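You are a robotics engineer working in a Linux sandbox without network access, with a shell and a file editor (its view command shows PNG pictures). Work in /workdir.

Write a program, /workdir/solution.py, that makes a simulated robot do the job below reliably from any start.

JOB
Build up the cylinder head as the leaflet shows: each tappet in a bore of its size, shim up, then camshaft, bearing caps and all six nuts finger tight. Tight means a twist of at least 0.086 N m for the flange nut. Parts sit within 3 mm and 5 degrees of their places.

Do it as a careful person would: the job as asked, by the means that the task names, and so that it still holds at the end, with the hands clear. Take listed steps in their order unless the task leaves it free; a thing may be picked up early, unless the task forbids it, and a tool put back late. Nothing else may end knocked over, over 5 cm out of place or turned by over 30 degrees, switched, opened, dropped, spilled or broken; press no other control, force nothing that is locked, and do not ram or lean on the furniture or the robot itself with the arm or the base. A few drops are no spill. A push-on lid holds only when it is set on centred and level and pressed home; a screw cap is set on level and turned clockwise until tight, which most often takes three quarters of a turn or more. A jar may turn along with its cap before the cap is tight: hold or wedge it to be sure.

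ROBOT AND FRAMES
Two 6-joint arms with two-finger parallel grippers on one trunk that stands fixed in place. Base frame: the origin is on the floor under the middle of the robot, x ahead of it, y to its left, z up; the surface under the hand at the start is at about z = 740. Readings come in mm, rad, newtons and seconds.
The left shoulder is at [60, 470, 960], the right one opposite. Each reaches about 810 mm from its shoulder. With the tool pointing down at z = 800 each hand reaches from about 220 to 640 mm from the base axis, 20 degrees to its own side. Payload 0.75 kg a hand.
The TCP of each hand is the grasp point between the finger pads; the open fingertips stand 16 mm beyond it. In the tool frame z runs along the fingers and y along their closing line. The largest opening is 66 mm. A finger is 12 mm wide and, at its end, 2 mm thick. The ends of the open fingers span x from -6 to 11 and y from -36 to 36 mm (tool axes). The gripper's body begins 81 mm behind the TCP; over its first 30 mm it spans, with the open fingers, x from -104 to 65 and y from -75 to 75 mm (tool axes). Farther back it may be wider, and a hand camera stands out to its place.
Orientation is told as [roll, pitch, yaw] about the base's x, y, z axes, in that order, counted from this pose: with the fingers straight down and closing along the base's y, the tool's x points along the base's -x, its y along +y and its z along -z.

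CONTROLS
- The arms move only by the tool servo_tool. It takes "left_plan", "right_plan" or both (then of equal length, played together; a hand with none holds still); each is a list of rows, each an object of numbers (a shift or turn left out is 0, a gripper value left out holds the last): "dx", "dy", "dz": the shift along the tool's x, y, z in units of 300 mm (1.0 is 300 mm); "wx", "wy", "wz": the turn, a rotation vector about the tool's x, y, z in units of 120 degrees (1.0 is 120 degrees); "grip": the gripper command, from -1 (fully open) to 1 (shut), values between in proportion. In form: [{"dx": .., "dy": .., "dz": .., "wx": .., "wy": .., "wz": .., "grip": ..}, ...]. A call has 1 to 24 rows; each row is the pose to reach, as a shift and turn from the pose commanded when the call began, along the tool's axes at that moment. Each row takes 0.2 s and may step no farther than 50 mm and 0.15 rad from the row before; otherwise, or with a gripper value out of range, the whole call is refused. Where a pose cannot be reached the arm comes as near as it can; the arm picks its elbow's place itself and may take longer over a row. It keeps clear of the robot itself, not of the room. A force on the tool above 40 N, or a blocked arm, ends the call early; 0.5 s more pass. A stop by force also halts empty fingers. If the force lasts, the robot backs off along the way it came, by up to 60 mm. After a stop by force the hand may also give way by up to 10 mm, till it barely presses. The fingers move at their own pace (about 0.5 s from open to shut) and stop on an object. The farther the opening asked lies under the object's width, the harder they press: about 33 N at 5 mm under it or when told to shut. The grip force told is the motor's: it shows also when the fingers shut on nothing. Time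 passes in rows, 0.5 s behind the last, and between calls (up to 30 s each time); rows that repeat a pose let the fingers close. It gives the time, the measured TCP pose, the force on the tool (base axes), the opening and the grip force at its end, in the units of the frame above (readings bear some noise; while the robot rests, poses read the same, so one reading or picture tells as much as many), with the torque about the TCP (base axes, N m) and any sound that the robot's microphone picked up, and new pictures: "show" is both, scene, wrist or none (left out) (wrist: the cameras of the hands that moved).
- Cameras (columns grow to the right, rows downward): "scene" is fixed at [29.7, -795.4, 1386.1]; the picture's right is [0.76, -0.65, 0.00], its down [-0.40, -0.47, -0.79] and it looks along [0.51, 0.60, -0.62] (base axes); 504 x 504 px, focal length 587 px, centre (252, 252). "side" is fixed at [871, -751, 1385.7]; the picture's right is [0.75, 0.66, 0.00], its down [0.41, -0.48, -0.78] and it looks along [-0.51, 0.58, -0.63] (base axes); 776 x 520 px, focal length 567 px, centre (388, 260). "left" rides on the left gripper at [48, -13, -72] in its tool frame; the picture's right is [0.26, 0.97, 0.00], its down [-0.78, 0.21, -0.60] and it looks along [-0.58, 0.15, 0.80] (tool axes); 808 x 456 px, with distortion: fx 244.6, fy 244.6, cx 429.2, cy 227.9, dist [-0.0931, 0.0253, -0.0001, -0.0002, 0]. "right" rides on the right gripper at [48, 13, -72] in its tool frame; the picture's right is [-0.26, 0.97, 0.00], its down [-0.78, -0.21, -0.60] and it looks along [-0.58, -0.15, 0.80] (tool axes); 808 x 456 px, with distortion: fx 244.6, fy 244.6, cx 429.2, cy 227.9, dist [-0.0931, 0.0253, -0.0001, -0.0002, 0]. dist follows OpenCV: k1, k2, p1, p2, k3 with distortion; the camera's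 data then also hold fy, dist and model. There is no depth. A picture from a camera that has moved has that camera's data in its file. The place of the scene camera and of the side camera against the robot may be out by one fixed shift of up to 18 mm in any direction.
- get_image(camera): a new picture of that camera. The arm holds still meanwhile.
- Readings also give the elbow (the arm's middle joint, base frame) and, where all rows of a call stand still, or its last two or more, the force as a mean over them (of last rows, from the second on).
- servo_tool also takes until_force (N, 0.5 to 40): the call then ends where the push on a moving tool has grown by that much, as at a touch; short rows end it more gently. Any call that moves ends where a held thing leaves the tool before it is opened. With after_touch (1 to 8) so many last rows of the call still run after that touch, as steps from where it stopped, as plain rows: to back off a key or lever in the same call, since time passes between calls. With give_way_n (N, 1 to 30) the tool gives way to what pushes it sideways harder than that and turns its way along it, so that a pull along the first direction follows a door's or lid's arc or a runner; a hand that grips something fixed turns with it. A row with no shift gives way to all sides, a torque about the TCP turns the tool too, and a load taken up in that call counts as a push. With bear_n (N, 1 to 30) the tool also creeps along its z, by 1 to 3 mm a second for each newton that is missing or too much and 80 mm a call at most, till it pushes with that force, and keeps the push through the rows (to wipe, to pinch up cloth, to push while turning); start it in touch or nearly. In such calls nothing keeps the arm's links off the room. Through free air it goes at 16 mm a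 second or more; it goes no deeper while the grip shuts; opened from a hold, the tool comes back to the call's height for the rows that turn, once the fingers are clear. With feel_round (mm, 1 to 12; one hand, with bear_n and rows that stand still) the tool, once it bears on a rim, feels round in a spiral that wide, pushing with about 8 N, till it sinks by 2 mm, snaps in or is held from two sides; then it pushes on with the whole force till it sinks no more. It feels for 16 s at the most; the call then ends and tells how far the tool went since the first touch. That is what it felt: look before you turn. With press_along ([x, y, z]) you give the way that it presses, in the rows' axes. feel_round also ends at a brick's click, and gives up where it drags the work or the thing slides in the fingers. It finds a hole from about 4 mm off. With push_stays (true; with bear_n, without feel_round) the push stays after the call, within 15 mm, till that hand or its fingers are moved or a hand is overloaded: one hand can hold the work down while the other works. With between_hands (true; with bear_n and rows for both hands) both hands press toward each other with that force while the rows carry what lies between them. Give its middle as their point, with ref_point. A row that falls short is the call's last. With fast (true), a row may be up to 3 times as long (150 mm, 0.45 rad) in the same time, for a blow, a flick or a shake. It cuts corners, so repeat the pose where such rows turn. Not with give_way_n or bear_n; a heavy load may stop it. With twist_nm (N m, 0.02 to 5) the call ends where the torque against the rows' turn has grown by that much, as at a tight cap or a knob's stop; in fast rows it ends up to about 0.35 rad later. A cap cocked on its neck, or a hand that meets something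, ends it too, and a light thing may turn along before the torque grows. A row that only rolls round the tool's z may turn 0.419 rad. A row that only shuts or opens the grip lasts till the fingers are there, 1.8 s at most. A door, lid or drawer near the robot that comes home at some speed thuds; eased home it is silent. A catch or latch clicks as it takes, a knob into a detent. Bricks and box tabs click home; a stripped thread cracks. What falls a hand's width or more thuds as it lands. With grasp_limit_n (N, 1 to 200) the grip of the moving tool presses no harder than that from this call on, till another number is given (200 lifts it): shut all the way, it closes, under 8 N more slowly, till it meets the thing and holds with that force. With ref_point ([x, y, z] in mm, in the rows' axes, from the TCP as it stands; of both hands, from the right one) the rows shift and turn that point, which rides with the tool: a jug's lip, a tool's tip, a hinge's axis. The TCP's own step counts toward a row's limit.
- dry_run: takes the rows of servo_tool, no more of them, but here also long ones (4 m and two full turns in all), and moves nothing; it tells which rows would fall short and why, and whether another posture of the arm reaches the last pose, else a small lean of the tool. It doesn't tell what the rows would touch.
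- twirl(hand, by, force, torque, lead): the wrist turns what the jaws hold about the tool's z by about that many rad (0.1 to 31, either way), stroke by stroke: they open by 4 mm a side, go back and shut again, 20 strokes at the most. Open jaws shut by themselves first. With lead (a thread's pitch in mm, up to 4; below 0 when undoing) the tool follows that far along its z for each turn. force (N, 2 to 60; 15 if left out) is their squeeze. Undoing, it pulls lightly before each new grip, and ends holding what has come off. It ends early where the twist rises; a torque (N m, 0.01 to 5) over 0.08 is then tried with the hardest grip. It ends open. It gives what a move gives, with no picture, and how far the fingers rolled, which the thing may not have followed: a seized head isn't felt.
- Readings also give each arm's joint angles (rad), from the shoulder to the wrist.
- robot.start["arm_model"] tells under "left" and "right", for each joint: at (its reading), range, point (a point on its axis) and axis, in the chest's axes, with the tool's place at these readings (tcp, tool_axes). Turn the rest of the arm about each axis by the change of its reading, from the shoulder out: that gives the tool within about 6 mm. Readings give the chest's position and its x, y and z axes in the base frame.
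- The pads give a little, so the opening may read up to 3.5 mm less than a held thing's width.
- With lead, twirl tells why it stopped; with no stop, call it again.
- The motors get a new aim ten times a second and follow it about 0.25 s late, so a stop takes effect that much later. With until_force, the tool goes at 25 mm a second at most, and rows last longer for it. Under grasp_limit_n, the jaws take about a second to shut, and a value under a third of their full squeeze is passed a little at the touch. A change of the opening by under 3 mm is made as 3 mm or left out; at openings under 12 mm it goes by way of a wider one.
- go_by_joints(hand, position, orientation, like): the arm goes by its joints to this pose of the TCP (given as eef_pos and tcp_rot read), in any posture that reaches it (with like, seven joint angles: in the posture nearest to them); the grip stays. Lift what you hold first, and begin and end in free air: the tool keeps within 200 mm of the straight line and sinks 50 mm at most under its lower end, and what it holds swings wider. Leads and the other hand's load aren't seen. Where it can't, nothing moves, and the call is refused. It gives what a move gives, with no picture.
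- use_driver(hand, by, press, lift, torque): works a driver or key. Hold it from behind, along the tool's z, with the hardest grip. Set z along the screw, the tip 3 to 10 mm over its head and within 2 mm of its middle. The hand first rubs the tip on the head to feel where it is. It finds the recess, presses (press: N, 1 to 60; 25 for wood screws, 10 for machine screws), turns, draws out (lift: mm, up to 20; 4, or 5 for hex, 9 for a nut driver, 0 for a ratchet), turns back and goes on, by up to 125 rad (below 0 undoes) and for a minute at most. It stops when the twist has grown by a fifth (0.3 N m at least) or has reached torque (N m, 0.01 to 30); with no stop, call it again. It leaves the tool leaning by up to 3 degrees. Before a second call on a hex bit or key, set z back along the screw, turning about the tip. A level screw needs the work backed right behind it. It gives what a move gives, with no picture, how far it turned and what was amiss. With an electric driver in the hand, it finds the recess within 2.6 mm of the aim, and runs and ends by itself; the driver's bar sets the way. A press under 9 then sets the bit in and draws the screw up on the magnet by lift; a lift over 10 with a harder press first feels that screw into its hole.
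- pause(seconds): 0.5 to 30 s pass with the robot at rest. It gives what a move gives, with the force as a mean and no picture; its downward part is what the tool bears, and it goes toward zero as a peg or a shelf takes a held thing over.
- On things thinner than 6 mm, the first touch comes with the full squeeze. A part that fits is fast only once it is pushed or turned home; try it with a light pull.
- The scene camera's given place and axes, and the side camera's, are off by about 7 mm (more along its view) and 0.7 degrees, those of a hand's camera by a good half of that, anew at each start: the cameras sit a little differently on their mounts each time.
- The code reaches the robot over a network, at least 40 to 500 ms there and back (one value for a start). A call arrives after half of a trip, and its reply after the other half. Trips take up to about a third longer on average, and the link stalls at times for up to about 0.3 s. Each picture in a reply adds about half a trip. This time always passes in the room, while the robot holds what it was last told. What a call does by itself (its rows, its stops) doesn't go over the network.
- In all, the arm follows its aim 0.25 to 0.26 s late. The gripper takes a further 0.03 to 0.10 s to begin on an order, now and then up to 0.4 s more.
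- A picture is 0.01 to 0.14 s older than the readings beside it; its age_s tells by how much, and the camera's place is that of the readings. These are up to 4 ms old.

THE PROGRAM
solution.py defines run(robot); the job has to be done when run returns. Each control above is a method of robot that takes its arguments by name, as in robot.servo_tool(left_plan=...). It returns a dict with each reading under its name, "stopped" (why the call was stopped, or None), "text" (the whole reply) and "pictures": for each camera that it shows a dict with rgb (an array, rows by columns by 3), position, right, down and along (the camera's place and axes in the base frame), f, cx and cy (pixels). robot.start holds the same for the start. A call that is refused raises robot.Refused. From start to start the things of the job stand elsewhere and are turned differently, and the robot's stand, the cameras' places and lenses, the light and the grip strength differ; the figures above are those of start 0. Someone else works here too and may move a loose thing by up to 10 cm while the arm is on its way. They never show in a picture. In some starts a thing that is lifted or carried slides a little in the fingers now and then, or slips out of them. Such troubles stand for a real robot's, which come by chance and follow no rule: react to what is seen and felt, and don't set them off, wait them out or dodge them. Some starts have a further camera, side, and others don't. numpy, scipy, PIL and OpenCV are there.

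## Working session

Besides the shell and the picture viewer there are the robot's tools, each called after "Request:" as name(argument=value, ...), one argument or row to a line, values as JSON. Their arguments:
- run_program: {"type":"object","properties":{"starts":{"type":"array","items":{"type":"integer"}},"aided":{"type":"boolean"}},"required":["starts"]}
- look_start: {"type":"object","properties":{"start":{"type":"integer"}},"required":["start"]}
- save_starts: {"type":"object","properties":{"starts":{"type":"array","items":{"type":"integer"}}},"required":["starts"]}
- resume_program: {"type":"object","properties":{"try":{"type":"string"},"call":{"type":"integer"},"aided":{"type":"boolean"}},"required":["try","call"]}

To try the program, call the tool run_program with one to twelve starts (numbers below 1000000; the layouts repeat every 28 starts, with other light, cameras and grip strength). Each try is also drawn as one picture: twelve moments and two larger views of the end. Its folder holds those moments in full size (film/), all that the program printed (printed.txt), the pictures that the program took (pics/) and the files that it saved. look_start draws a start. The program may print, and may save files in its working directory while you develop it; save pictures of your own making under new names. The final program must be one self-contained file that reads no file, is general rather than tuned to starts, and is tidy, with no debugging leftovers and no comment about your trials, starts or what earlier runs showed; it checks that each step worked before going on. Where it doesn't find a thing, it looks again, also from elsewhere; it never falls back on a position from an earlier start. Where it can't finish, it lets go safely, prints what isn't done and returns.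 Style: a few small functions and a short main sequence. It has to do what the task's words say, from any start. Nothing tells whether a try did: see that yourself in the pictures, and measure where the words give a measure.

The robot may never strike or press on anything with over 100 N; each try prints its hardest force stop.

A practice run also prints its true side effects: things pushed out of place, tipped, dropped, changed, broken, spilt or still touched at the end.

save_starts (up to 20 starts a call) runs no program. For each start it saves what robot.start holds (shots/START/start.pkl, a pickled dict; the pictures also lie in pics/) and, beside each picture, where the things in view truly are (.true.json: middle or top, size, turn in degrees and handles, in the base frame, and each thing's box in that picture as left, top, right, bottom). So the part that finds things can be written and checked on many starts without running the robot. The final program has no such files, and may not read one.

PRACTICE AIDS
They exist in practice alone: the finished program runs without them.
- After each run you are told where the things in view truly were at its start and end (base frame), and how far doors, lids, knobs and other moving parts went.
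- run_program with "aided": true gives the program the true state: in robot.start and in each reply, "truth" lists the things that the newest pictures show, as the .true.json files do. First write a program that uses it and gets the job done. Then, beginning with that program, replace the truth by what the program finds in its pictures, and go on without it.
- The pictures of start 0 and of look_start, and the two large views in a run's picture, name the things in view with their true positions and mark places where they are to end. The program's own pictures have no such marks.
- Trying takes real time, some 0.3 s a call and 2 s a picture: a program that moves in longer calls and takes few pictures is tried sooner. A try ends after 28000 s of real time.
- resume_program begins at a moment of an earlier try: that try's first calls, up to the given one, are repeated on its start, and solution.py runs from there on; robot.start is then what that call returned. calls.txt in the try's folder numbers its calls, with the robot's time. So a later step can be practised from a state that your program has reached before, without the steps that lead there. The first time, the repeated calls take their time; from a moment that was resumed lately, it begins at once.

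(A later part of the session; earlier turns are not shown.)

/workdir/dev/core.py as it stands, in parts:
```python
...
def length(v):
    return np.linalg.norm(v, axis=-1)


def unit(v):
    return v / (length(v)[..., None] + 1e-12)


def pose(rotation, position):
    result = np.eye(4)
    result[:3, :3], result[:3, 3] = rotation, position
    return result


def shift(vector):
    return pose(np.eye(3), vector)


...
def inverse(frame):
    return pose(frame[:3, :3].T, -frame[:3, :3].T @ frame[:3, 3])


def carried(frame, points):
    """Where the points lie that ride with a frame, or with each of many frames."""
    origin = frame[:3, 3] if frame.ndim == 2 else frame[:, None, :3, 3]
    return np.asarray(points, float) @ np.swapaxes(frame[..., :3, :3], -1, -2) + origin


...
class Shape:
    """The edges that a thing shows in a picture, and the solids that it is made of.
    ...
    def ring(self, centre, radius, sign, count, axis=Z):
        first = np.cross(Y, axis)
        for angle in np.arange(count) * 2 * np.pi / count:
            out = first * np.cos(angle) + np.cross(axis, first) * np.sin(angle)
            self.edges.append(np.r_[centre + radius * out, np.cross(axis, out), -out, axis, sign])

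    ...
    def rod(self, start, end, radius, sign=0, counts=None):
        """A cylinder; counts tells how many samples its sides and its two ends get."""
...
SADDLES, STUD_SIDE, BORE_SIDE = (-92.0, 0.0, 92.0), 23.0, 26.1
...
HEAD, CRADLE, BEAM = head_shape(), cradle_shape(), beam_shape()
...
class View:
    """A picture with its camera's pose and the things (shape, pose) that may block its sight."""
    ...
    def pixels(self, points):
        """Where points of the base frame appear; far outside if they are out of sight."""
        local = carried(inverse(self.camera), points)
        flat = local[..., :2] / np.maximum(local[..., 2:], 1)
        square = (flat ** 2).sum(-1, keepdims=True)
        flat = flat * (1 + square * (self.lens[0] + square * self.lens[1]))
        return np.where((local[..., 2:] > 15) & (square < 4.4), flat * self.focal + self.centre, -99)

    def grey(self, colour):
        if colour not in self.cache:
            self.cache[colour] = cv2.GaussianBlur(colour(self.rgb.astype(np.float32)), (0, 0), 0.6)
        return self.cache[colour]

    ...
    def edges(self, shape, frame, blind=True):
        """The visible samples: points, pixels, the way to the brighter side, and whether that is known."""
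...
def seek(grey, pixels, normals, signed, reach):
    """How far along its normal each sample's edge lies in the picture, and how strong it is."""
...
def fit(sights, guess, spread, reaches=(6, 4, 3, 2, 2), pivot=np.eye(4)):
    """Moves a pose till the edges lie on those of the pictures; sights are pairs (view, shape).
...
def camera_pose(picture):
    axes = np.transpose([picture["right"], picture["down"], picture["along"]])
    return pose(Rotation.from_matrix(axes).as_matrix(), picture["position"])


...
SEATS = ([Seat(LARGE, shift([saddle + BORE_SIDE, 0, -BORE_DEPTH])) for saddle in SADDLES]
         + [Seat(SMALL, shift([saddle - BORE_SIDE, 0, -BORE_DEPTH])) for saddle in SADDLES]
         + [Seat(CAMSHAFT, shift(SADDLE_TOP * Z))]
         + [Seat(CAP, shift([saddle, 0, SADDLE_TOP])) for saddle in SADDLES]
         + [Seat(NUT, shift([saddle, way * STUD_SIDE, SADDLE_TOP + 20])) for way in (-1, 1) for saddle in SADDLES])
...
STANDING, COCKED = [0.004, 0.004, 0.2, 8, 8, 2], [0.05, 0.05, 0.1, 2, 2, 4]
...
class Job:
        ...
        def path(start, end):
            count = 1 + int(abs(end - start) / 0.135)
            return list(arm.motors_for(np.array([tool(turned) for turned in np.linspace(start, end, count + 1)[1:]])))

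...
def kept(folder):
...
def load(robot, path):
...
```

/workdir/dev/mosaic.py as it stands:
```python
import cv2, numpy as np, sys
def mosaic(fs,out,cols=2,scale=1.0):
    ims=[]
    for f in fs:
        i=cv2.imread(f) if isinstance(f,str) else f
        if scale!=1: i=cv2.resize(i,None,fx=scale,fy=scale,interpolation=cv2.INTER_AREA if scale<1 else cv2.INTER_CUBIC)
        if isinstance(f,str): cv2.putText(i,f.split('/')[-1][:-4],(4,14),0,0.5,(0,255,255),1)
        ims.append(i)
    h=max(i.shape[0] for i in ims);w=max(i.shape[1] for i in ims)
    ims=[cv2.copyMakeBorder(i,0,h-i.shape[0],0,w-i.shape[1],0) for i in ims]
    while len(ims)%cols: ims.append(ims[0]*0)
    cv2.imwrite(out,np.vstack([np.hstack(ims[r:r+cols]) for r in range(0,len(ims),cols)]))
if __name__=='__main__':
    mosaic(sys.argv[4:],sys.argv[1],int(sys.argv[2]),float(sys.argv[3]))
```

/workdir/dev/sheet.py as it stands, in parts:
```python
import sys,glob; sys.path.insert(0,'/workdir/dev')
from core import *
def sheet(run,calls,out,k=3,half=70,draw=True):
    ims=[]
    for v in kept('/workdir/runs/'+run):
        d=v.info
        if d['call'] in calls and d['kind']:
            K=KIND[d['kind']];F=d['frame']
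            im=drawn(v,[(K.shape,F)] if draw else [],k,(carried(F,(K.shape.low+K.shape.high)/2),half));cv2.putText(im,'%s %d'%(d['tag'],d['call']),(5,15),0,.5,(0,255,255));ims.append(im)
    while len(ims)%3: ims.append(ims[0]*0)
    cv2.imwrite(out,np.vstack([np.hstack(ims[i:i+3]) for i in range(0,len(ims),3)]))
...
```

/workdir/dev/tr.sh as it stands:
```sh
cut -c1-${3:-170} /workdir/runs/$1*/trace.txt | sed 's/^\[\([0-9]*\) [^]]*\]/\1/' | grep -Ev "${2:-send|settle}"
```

View /workdir/tmp/z.png

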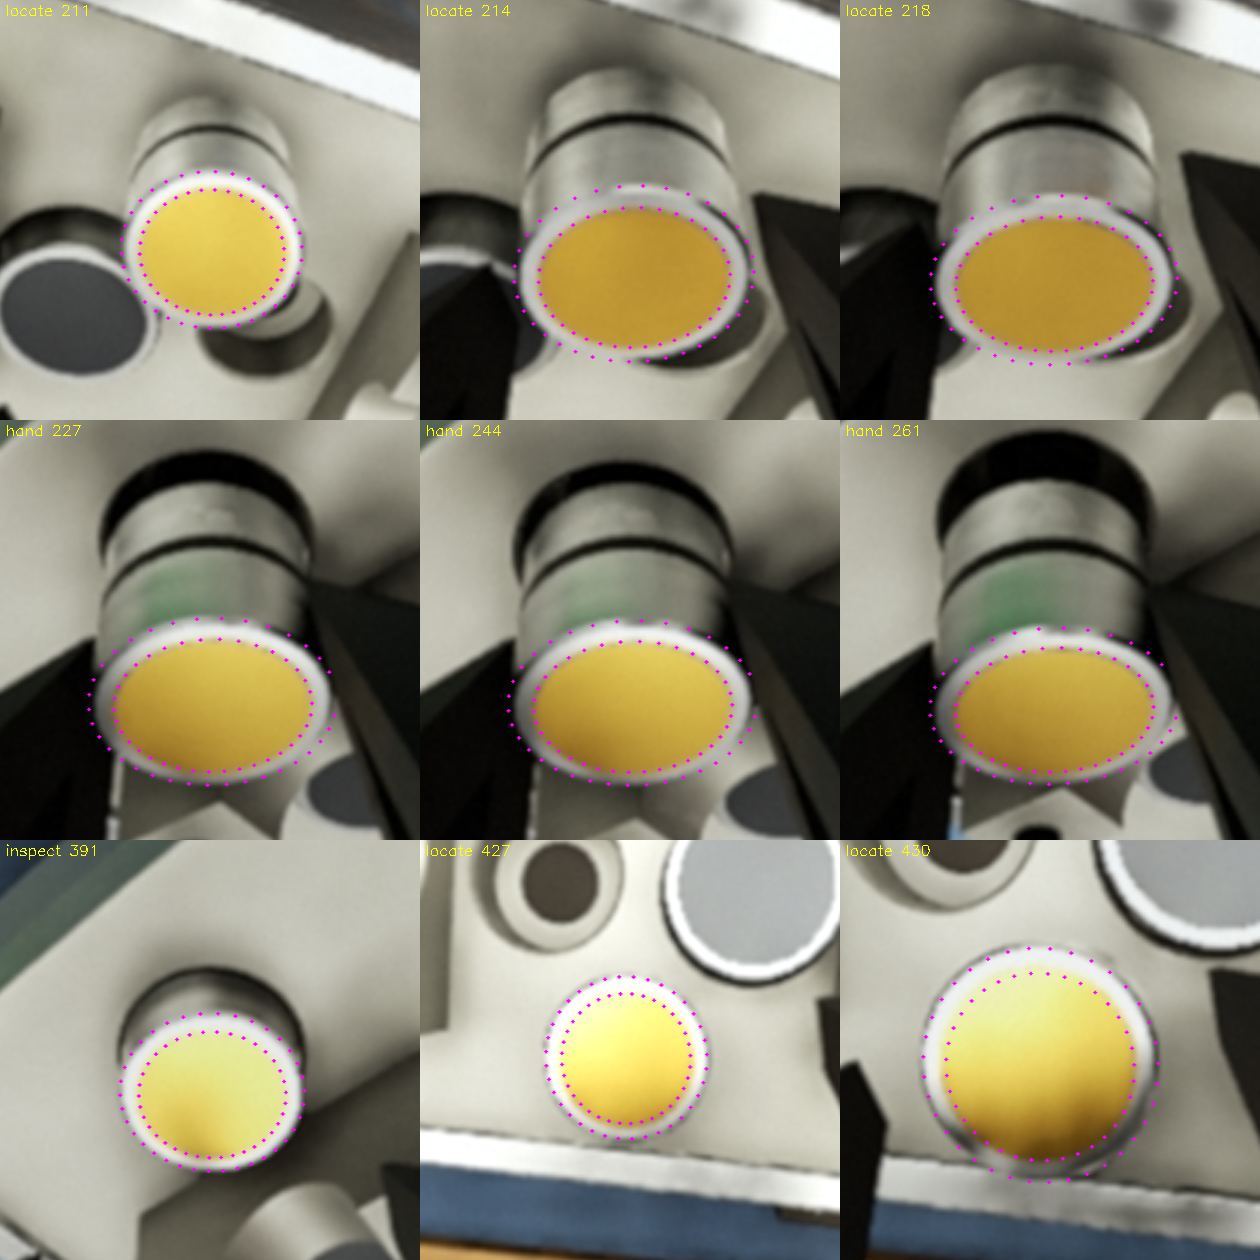

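```bash
cd /workdir/dev; cat > /workdir/tmp/a.py <<'E'
import sys,glob; sys.path.insert(0,'/workdir/dev')
from core import *
# unwrapped side of standing tappets, and ring radii
res={}
for run in ('022_start7','022_start0','022_start16','022_start24'):
  for v in kept('/workdir/runs/'+run):
    d=v.info
    if d['tag']=='locate' and 'tappet' in d['kind']:
        big='large' in d['kind'];R=16.25 if big else 13.75
        sh=Shape(whiteness);sh.rod(0*Z,27*Z,R);sh.ring(27*Z,R,1,48);sh.ring(27*Z,R-2.5,-1,48)
        v.blinds=v.blinds[:1]
        m=fit([(v,sh)],d['frame'],STANDING,(4,3,2,2));F=m.frame
        eye=carried(inverse(F),v.camera[:3,3])
        if m.share<.8 or length(eye-27*Z)>110: continue
        pts,px,nr,sg=v.edges(sh,F);g,s=seek(v.grey(whiteness),px,nr,sg,2)
        r=length(pts[:,:2]);out=pts*[1,1,0]/r[:,None]
        rate=((v.pixels(carried(F,pts+.1*out))-px)*nr).sum(1)*10
        mm=g/rate;o=r>R-1;ok=s>8
        row=[np.median(mm[o&ok]),np.median(mm[~o&ok])]
        a=np.arctan2(eye[1],eye[0])+np.linspace(-.6,.6,13);zs=np.arange(-3,29,.25)
        if length(eye[:2])>55:
            P=np.stack([R*np.cos(a)[None]+0*zs[:,None],R*np.sin(a)[None]+0*zs[:,None],zs[:,None]+0*a[None]],-1)
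            prof=cv2.remap(v.grey(brightness),v.pixels(carried(F,P.reshape(-1,3))).reshape(len(zs),-1,2).astype(np.float32),None,cv2.INTER_LINEAR).mean(1)
            res.setdefault((big,'prof'),[]).append(prof)
        res.setdefault(big,[]).append(row)
for big in (True,False):
    print(big,len(res[big]),np.mean(res[big],0),np.std(res[big],0))
    p=np.array(res[big,'prof']);print(len(p));print(np.c_[zs,np.median(p,0)][::2].T.round(1))
E
python3 /workdir/tmp/a.py
```

```text
True 20 [-0.13  0.15] [0.13 0.09]
16
[[ -3.   -2.5  -2.   -1.5  -1.   -0.5   0.    0.5   1.    1.5   2.    2.5   3.    3.5   4.    4.5   5.    5.5   6.    6.5   7.    7.5   8.    8.5   9.    9.5  10.   10.5  11.   11.5  12.   12.5  13.   13.5  14.   14.5  15.   15.5  16.   16.5  17.
   17.5  18.   18.5  19.   19.5  20.   20.5  21.   21.5  22.   22.5  23.   23.5  24.   24.5  25.   25.5  26.   26.5  27.   27.5  28.   28.5]
 [ 33.1  31.4  29.5  26.9  24.3  21.6  20.3  21.2  23.4  25.6  27.1  28.2  29.8  31.4  32.9  34.3  35.9  37.3  38.5  39.9  40.8  41.6  42.1  42.1  42.6  43.4  44.   44.7  44.7  36.1  17.1   9.3   4.5   4.8  10.5  24.2  39.   48.4  49.6  49.4  49.6
   49.7  49.5  49.8  49.7  49.7  50.1  50.   50.   49.7  50.   50.   50.1  50.   49.7  51.4  54.1  59.4  69.1 113.7 141.9 175.7 163.8 105. ]]
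False 34 [-0.18  0.14] [0.08 0.08]
32
[[ -3.   -2.5  -2.   -1.5  -1.   -0.5   0.    0.5   1.    1.5   2.    2.5   3.    3.5   4.    4.5   5.    5.5   6.    6.5   7.    7.5   8.    8.5   9.    9.5  10.   10.5  11.   11.5  12.   12.5  13.   13.5  14.   14.5  15.   15.5  16.   16.5  17.
   17.5  18.   18.5  19.   19.5  20.   20.5  21.   21.5  22.   22.5  23.   23.5  24.   24.5  25.   25.5  26.   26.5  27.   27.5  28.   28.5]
 [ 34.2  32.1  30.4  28.8  27.4  26.5  25.6  24.8  24.5  24.9  24.8  25.9  27.   28.1  29.5  30.5  31.4  32.4  33.5  34.5  35.5  36.2  37.1  38.2  39.2  39.8  39.6  38.4  37.   31.3  23.2  14.7  10.5  10.9  15.5  22.7  31.5  40.4  45.5  46.4  47.3
   48.2  48.9  49.2  49.2  49.4  49.5  49.6  49.7  49.9  50.2  50.3  50.2  50.2  50.5  52.3  58.9  62.1  80.7 114.7 158.5 186.  206.1 224.3]]
```

```bash
cd /workdir/dev; cat > /workdir/tmp/a.py <<'E'
import sys,glob,pickle; sys.path.insert(0,'/workdir/dev')
from core import *
V=[]
for run in ('022_start7','022_start0','022_start16','022_start24','021_start24'):
  for v in kept('/workdir/runs/'+run):
    d=v.info
    if d['tag'] in('locate','inspect') and 'tappet' in d['kind'] and d['frame'][2,3]>790 and d['call']<600: V.append((run,v))
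for run,v in V:
    d=v.info;big='large' in d['kind'];R=16.25 if big else 13.75
    sh=Shape(whiteness);sh.rod(0*Z,27*Z,R);sh.ring(27*Z,R-.3,1,48);sh.ring(27*Z,R-2.5,-1,48)
    h=fit([(v,HEAD)],d['head'],[.01,.01,.01,3,3,3],(8,6,4,3,2,2),shift(carried(inverse(d['head']),d['frame'][:3,3])))
    v.blinds=v.blinds[:1]
    m=fit([(v,sh)],pose(h.frame[:3,:3],d['frame'][:3,3]),[.002,.002,.1,8,8,8],(5,4,3,2,2));L=inverse(h.frame)@m.frame
    eye=carried(inverse(h.frame),v.camera[:3,3])-L[:3,3]-27*Z
    if m.share<.7: continue
    if d['tag']=='locate' and abs(L[1,3])>10: print(run[4:],d['call'],big,'deck z %.2f'%L[2,3],'eye',eye.round(),h[0],'%.2f'%m.share)
    elif d['tag']=='inspect' and L[2,3]<-10:
        s=min(SEATS,key=lambda s:length(s.frame[:3,3]-L[:3,3]));e=L[:3,3]-s.frame[:3,3]
        print(run[4:],d['call'],big,'seat',e.round(2),'towards eye %.2f'%(e[:2]@unit(eye[:2])),'eye',eye.round(),h[0],'%.2f'%m.share)
E
python3 /workdir/tmp/a.py
```

```text
start7 104 True seat [ 0.55 -0.07  0.62] towards eye 0.40 eye [60. 45. 98.] 195 1.00
start7 139 True seat [ 0.04 -0.17  0.77] towards eye 0.09 eye [-24. -25. 124.] 203 0.80
start7 175 True seat [-0.04 -0.15  0.58] towards eye 0.13 eye [-28. -23. 127.] 95 0.94
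start7 211 False deck z 1.48 eye [-20.  60.  98.] 279 0.95
start7 214 False deck z 1.37 eye [-21.  56.  63.] 162 0.88
start7 218 False deck z 1.37 eye [-21.  59.  57.] 144 0.84
start7 326 False deck z 1.60 eye [-39.  46. 102.] 343 1.00
start7 329 False deck z 1.37 eye [-38.  46.  61.] 191 0.95
start7 332 False deck z 1.37 eye [-40.  46.  56.] 181 0.95
start7 391 False seat [-0.77  0.22  1.17] towards eye 0.75 eye [-52.  38.  96.] 195 0.97
start7 427 False deck z -0.11 eye [ -9. -15. 124.] 363 1.00
start7 430 False deck z 1.06 eye [-10. -16.  83.] 211 0.79
start0 83 True seat [ 0.11 -0.28  0.35] towards eye 0.14 eye [74. -7. 71.] 122 0.98
start0 122 True deck z 1.78 eye [ 30. -18. 113.] 360 0.77
start0 125 True deck z 1.81 eye [ 29. -17.  75.] 195 0.71
start0 150 True seat [-0.19 -0.02  0.13] towards eye 0.19 eye [-36.   2. 112.] 257 0.97
start0 186 True seat [-0.4   0.01  0.28] towards eye -0.10 eye [  2.  -9. 123.] 178 1.00
start0 217 False deck z 1.87 eye [-41.  31. 102.] 133 0.98
start0 220 False deck z 1.93 eye [-41.  32.  64.] 91 0.90
start0 227 False deck z 1.71 eye [-42.  33.  58.] 80 0.93
start0 310 False seat [-1.06 -0.08  1.23] towards eye 1.00 eye [-53.  16. 100.] 324 1.00
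start0 348 False deck z 1.99 eye [-40.  31. 100.] 135 0.97
start0 351 False deck z 1.82 eye [-41.  32.  64.] 87 0.93
start0 355 False deck z 1.70 eye [-41.  33.  57.] 82 0.94
start16 81 True seat [0.57 0.29 0.23] towards eye 0.63 eye [85. 34. 71.] 113 0.77
start16 112 True seat [1.17 0.59 0.76] towards eye 1.29 eye [78. 58. 59.] 164 0.84
start16 144 True seat [0.31 0.18 0.7 ] towards eye 0.06 eye [  8.  -9. 130.] 190 1.00
start16 186 False deck z 0.54 eye [-10.   5. 127.] 228 1.00
start16 189 False deck z 1.23 eye [-12.   2.  88.] 103 1.00
start16 193 False deck z 1.32 eye [-11.   2.  87.] 100 1.00
start24 135 True seat [-0.51  0.09  0.14] towards eye 0.51 eye [-28.  10. 128.] 429 0.99
start24 165 True seat [0.41 0.29 0.34] towards eye 0.51 eye [67. 49. 70.] 148 0.93
start24 199 True seat [0.83 0.33 1.09] towards eye 0.89 eye [58. 33. 97.] 212 1.00
start24 233 False deck z 2.40 eye [ 39. -11. 125.] 342 0.79
start24 236 False deck z 1.74 eye [ 36. -12.  89.] 230 0.78
start24 240 False deck z 1.88 eye [ 37. -12.  79.] 197 0.79
start24 91 True seat [-0.25 -0.12  0.48] towards eye -0.24 eye [ 14.  21. 132.] 308 1.00
start24 123 True seat [0.3  0.03 0.31] towards eye 0.27 eye [73. 47. 67.] 181 0.95
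```

```bash
cd /workdir/dev; cat > /workdir/tmp/a.py <<'E'
import sys,glob; sys.path.insert(0,'/workdir/dev')
from core import *
res={};bore={}
for run in ('022_start7','022_start0','022_start16','022_start24'):
  for v in kept('/workdir/runs/'+run):
    d=v.info
    if d['call']>700 or not d['kind'] or 'tappet' not in d['kind']: continue
    big='large' in d['kind'];R=16.5 if big else 14
    if d['tag'] in('hand','inspect','locate') and d['frame'][2,3]>790:
        h=fit([(v,HEAD)],d['head'],[.01,.01,.01,3,3,3],(8,6,4,3,2,2),shift(carried(inverse(d['head']),d['frame'][:3,3])))
        if h.count>100:
            pts,px,nr,sg=v.edges(HEAD,h.frame);g,s=seek(v.grey(brightness),px,nr,sg,2)
            for sad in SADDLES:
              for way,r0 in ((1,16.9),(-1,14.65)):
                q=pts-(sad+way*BORE_SIDE)*X;o=(abs(length(q)-r0)<.01)&(abs(q[:,2])<.01)&(s>10)
                if o.sum()>24 and length(carried(h.frame,(sad+way*BORE_SIDE)*X)-v.camera[:3,3])<160:
                    out=unit(q[o]);rate=((v.pixels(carried(h.frame,pts[o]+.1*out))-px[o])*nr[o]).sum(1)*10
                    bore.setdefault((sad,way),[]).append(np.linalg.lstsq(np.c_[np.ones(o.sum()),out[:,:2]],g[o]/rate,rcond=None)[0]+[r0,0,0])
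    if d['tag']=='locate':
        sh=Shape(whiteness);sh.rod(0*Z,27*Z,R);sh.ring(27*Z,R-.4,1,48);sh.ring(27*Z,R-2.62,-1,48)
        v.blinds=v.blinds[:1]
        m=fit([(v,sh)],d['frame'],STANDING,(4,3,2,2));F=m.frame
        eye=carried(inverse(F),v.camera[:3,3])
        if m.share<.8 or length(eye-27*Z)>110: continue
        a=np.arctan2(eye[1],eye[0])+np.linspace(-.6,.6,13);zs=np.arange(-3,29,.25)
        if length(eye[:2])>55:
            P=np.stack([R*np.cos(a)[None]+0*zs[:,None],R*np.sin(a)[None]+0*zs[:,None],zs[:,None]+0*a[None]],-1)
            prof=cv2.remap(v.grey(brightness),v.pixels(carried(F,P.reshape(-1,3))).reshape(len(zs),-1,2).astype(np.float32),None,cv2.INTER_LINEAR).mean(1)
            gr=np.gradient(prof);w=(zs>8)&(zs<18)
            res.setdefault(big,[]).append([zs[w][gr[w].argmin()],zs[w][gr[w].argmax()],length(eye[:2]),eye[2]])
for big in (True,False): print(big,np.array(res[big]).round(1).tolist()[:14],np.mean(res[big],0))
for k in sorted(bore): print(k,len(bore[k]),np.mean(bore[k],0),np.std(bore[k],0))
E
python3 /workdir/tmp/a.py
```

```text
True [[11.8, 15.0, 77.5, 89.8], [11.8, 14.8, 78.2, 81.5], [11.8, 14.8, 74.1, 102.2], [11.8, 14.8, 76.9, 66.7], [11.8, 14.8, 74.1, 60.6], [11.8, 14.5, 71.5, 96.6], [12.0, 14.8, 71.9, 85.7], [12.0, 15.0, 90.2, 67.1], [12.0, 15.0, 90.8, 56.8], [12.0, 15.0, 97.0, 60.2], [11.8, 14.8, 90.5, 66.5], [11.8, 14.8, 88.7, 56.7], [12.0, 15.0, 84.1, 70.4], [12.0, 14.8, 83.6, 61.3]] [11.84 14.81 80.06 75.31]
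False [[12.2, 15.2, 64.6, 99.5], [12.2, 15.2, 66.3, 91.5], [12.0, 14.5, 60.8, 90.7], [12.2, 14.5, 62.7, 84.8], [11.8, 14.5, 60.6, 90.1], [12.0, 14.5, 61.5, 84.6], [12.2, 15.2, 64.1, 96.7], [12.2, 15.2, 66.3, 90.5], [12.0, 15.2, 65.9, 99.1], [12.2, 15.5, 66.2, 91.3], [11.8, 14.5, 71.4, 95.0], [12.0, 14.8, 70.6, 85.3], [12.0, 14.8, 71.7, 94.6], [12.2, 14.8, 72.1, 86.1]] [11.96 14.89 66.8  91.89]
(-92.0, -1) 8 [14.91  0.18  0.17] [0.29 0.16 0.09]
(0.0, -1) 21 [14.55  0.07  0.3 ] [0.26 0.2  0.19]
(92.0, -1) 7 [14.59 -0.08  0.21] [0.19 0.27 0.22]
```

```bash
cd /workdir; sh dev/tr.sh 022_start7 "send|before|find_head|centre|lower " 110 | awk '$1>=36 && $1<=75' | grep -v "camshaft? ([0-9][0-9]\?," | cut -c1-90; cd dev; cat > /workdir/tmp/a.py <<'E'
import sys,glob; sys.path.insert(0,'/workdir/dev')
from core import *
from mosaic import mosaic
vs=[v for v in kept('/workdir/runs/022_start7') if v.info['tag']=='survey'][:16]
print([(v.info['call'],v.info['more']['centre'][:2].round().tolist()) for v in vs])
mosaic([vs[i].rgb[...,::-1].copy() for i in (0,1,2,3,5,6)],'/workdir/tmp/z.png',2,.7)
E
python3 /workdir/tmp/a.py
```

```text
36   cross left 780 [497.6 385.8 916]
38 cradle (32, 0.52) [481.2 327.1 751.1] 100.25
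38 found small tappet (70, 0.97) [-0 0 0 463.6 318.2 740.3] TRUE [462.0, 320.0, 757.0] yaw
38 found small tappet (50, 1.0) [-0 0 0 450.6 388 741.6] TRUE [449.0, 389.0, 757.0] yaw -8
38   cross left 780 [388.9 386.1 916]
40 cradle (16, 0.24) [474.9 325.6 751] 100.27
40 found large tappet (72, 1.0) [-0 -0 -0 391 376.7 742.7] TRUE [388.0, 378.0, 757.0] yaw 
40 found large tappet (51, 1.0) [-0 0 -0 342.5 296.5 743] TRUE [340.0, 298.0, 757.0] yaw -
40 found small tappet (72, 1.0) [-0 0 0 404.5 306.9 740.5] TRUE [401.0, 309.0, 757.0] yaw 
40   cross left 780 [501.6 276.3 916]
42 cradle (0, 0.0) [527.9 108 751] 85.95
42   cross left 780 [493.4 494.2 916]
44 cradle (27, 0.77) [481.8 326.9 751] 100.25
44   cross left 780 [606.8 385.6 916]
46 cradle (4, 0.08) [722.6 218 751] 88.62
46   cross left 780 [393.8 276.2 916]
48 cradle (33, 0.46) [366.6 120.1 752.4] 91.21
48 camshaft? (148, 0.43) [366.6 134.7 780.2]
48   cross left 780 [383.3 494.2 916]
50 cradle (20, 0.32) [479.4 326.3 750.7] 100.14
50   cross left 780 [610.1 276.2 916]
52 cradle (0, 0.0) [529.9 116 751] 85.95
52   cross left 780 [603.5 494.3 916]
54 cradle (1, 0.01) [681 592 751.1] 88.96
54   cross left 780 [281.3 386.3 916]
56 cradle (29, 0.85) [219.8 265.9 751] 90.16
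56 found large tappet (72, 1.0) [0 -0 -0 330 365.6 742.5] TRUE [327.0, 367.0, 757.0] yaw -
56   cross left 780 [346 53.9 916]
58 cradle (40, 0.68) [365.7 34.8 753.8] 91.28
58 camshaft? (194, 0.67) [367 42.1 779.3]
58 found camshaft (194, 0.67) [0.7 -0.3 -88.1 367 42.1 779.3] TRUE [365.0, 62.0, 780.0] ya
58 camshaft? (145, 0.53) [368.3 -10 779]
58 camshaft? (158, 0.64) [369.3 -50 778.7]
58   cross left 780 [330 430 1030]
59   cross right 780 [495.4 -311.7 923]
61 cradle (7, 0.17) [435.2 -218.1 751] 108.93
61 found bearing cap (88, 1.0) [-0 -0 107.8 562.8 -288.2 743.8] TRUE [564.0, -285.0, 754.0
61 found bearing cap (88, 1.0) [0 -0 107.9 544.5 -233.4 744] TRUE [546.0, -230.0, 754.0] y
61 found bearing cap (78, 1.0) [0 -0 107.8 526.8 -178.1 742.9] TRUE [527.0, -175.0, 754.0]
61 found flange nut (59, 0.98) [0 -0 47.4 452 -202.3 742.3] TRUE [452.0, -200.0, 750.0] ya
61 found flange nut (58, 0.97) [-0 -0 45.5 488.7 -312.8 742.4] TRUE [489.0, -310.0, 750.0]
61 found flange nut (57, 0.95) [-0 0 49 470.6 -257.4 741.8] TRUE [471.0, -255.0, 750.0] ya
61   cross right 780 [495.4 -311.7 923]
63 cradle (9, 0.21) [435.7 -217.8 751] 108.68
63   cross right 780 [387.6 -312.2 923]
65 cradle (9, 0.16) [422.9 -160.5 750.5] 107.73
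65   cross right 780 [491.1 -419.8 923]
67 cradle (6, 0.07) [518.6 -351.6 751] 107.47
67   cross right 780 [499.3 -202.5 923]
69 cradle (24, 0.89) [368.9 -32.8 750.9] 90.94
69   cross right 780 [604 -311.2 923]
71 cradle (19, 0.4) [761.3 -185 750.5] 88.25
71   cross right 780 [382 -420.3 923]
73 cradle (7, 0.09) [435 -304.5 750.6] 68.61
73   cross right 780 [392.2 -202.5 923]
75 cradle (27, 0.45) [367.3 -29.9 751.1] 91.3
75 found flange nut (58, 0.97) [-0 -0 -9.2 446.2 -327 742.2] TRUE [445.0, -325.0, 750.0] y
75 found flange nut (56, 0.93) [-0 -0 -7.8 427.6 -271.8 742.5] TRUE [427.0, -270.0, 750.0]
75 found flange nut (51, 0.85) [-0 -0 46 409.3 -216.9 742.6] TRUE [409.0, -215.0, 750.0] y
75 SAVED found 75
75 PLAN large tappet [342.5 296.5 743] left 1.17 tilt 25 seat
[(38, [502.0, 368.0]), (40, [392.0, 368.0]), (42, [502.0, 258.0]), (44, [502.0, 478.0]), (46, [612.0, 368.0]), (48, [392.0, 258.0]), (50, [392.0, 478.0]), (52, [612.0, 258.0]), (54, [612.0, 478.0]), (56, [282.0, 368.0]), (58, [337.0, 38.0]), (61, [501.0, -292.0]), (63, [501.0, -292.0]), (65, [391.0, -292.0]), (67, [501.0, -402.0]), (69, [501.0, -182.0])]
```

View /workdir/tmp/z.png

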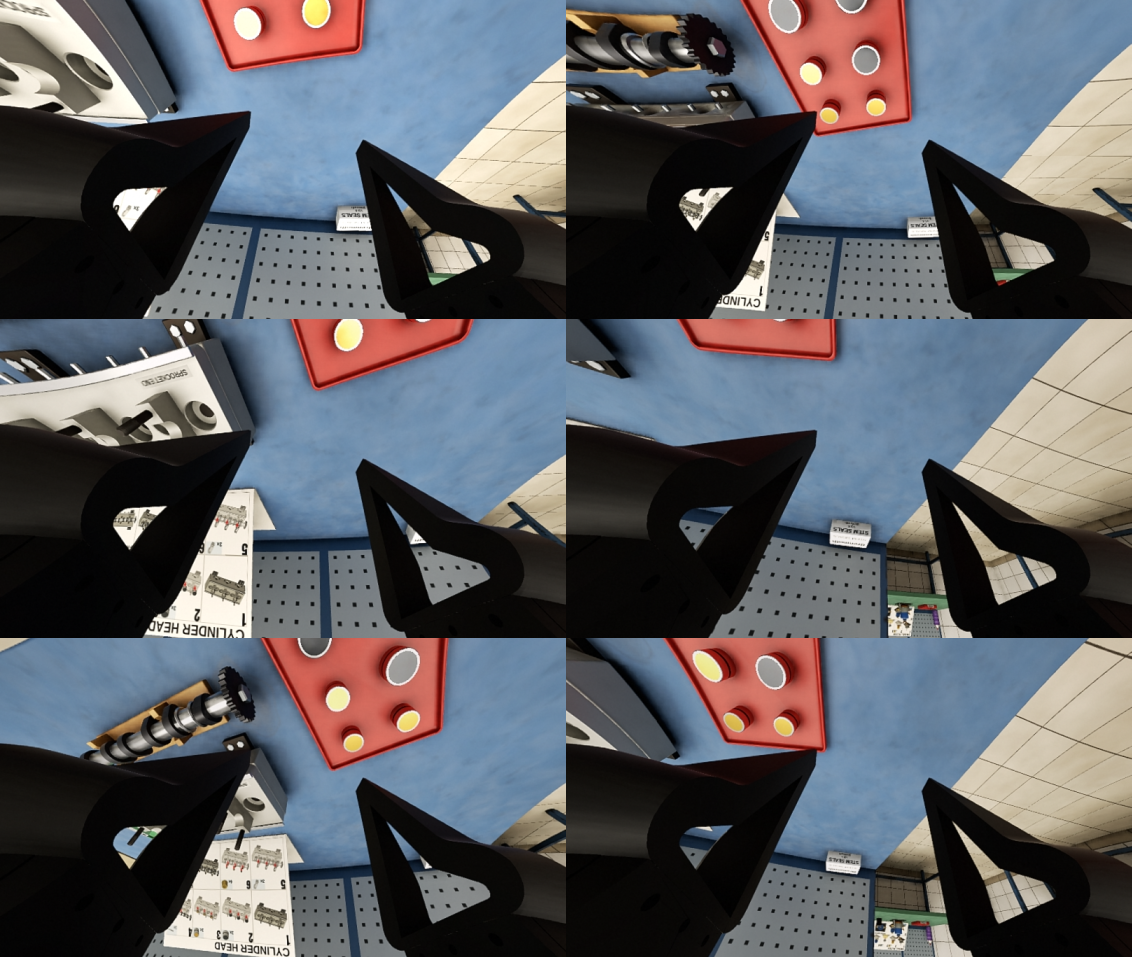

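```bash
cd /workdir/dev; cat > /workdir/tmp/a.py <<'E'
import sys,glob,pickle; sys.path.insert(0,'/workdir/dev')
from core import *
from mosaic import mosaic
lay=pickle.load(open('/workdir/tmp/layouts2.pkl','rb'))
ims=[]
for s in (0,1,21,24,7,4):
    p=pickle.load(open('/workdir/shots/%d/start.pkl'%s,'rb'))['pictures']['scene'];v=View(p,camera_pose(p))
    if s==0:
        def hit(u,z):
            d=v.camera[:3,:3]@np.r_[(np.array(u)-v.centre)/v.focal,1];return v.camera[:3,3]+d*(z-v.camera[2,3])/d[2]
        print(hit((193,185),740),hit((352,262),740),hit((420,228),740),[hit((425,93),z) for z in (900,950,1000)])
    H=lay[s][0];im=p['rgb'][...,::-1].copy()
    for dx in (100,150,200,250):
        for dy in range(-200,201,25): cv2.circle(im,tuple(v.pixels(np.array([H[0,3]+dx,H[1,3]+dy,740.])).astype(int).tolist()),1,(255,0,255),-1)
    ims.append(im[40:420,80:])
mosaic(ims,'/workdir/tmp/z.png',3,1)
E
python3 /workdir/tmp/a.py
```

```text
[620.65  86.68 740.  ] [ 681.46 -301.94  740.  ] [ 855.74 -316.51  740.  ] [array([1050.35, -149.06,  900.  ]), array([ 945.37, -215.54,  950.  ]), array([ 840.38, -282.03, 1000.  ])]
```

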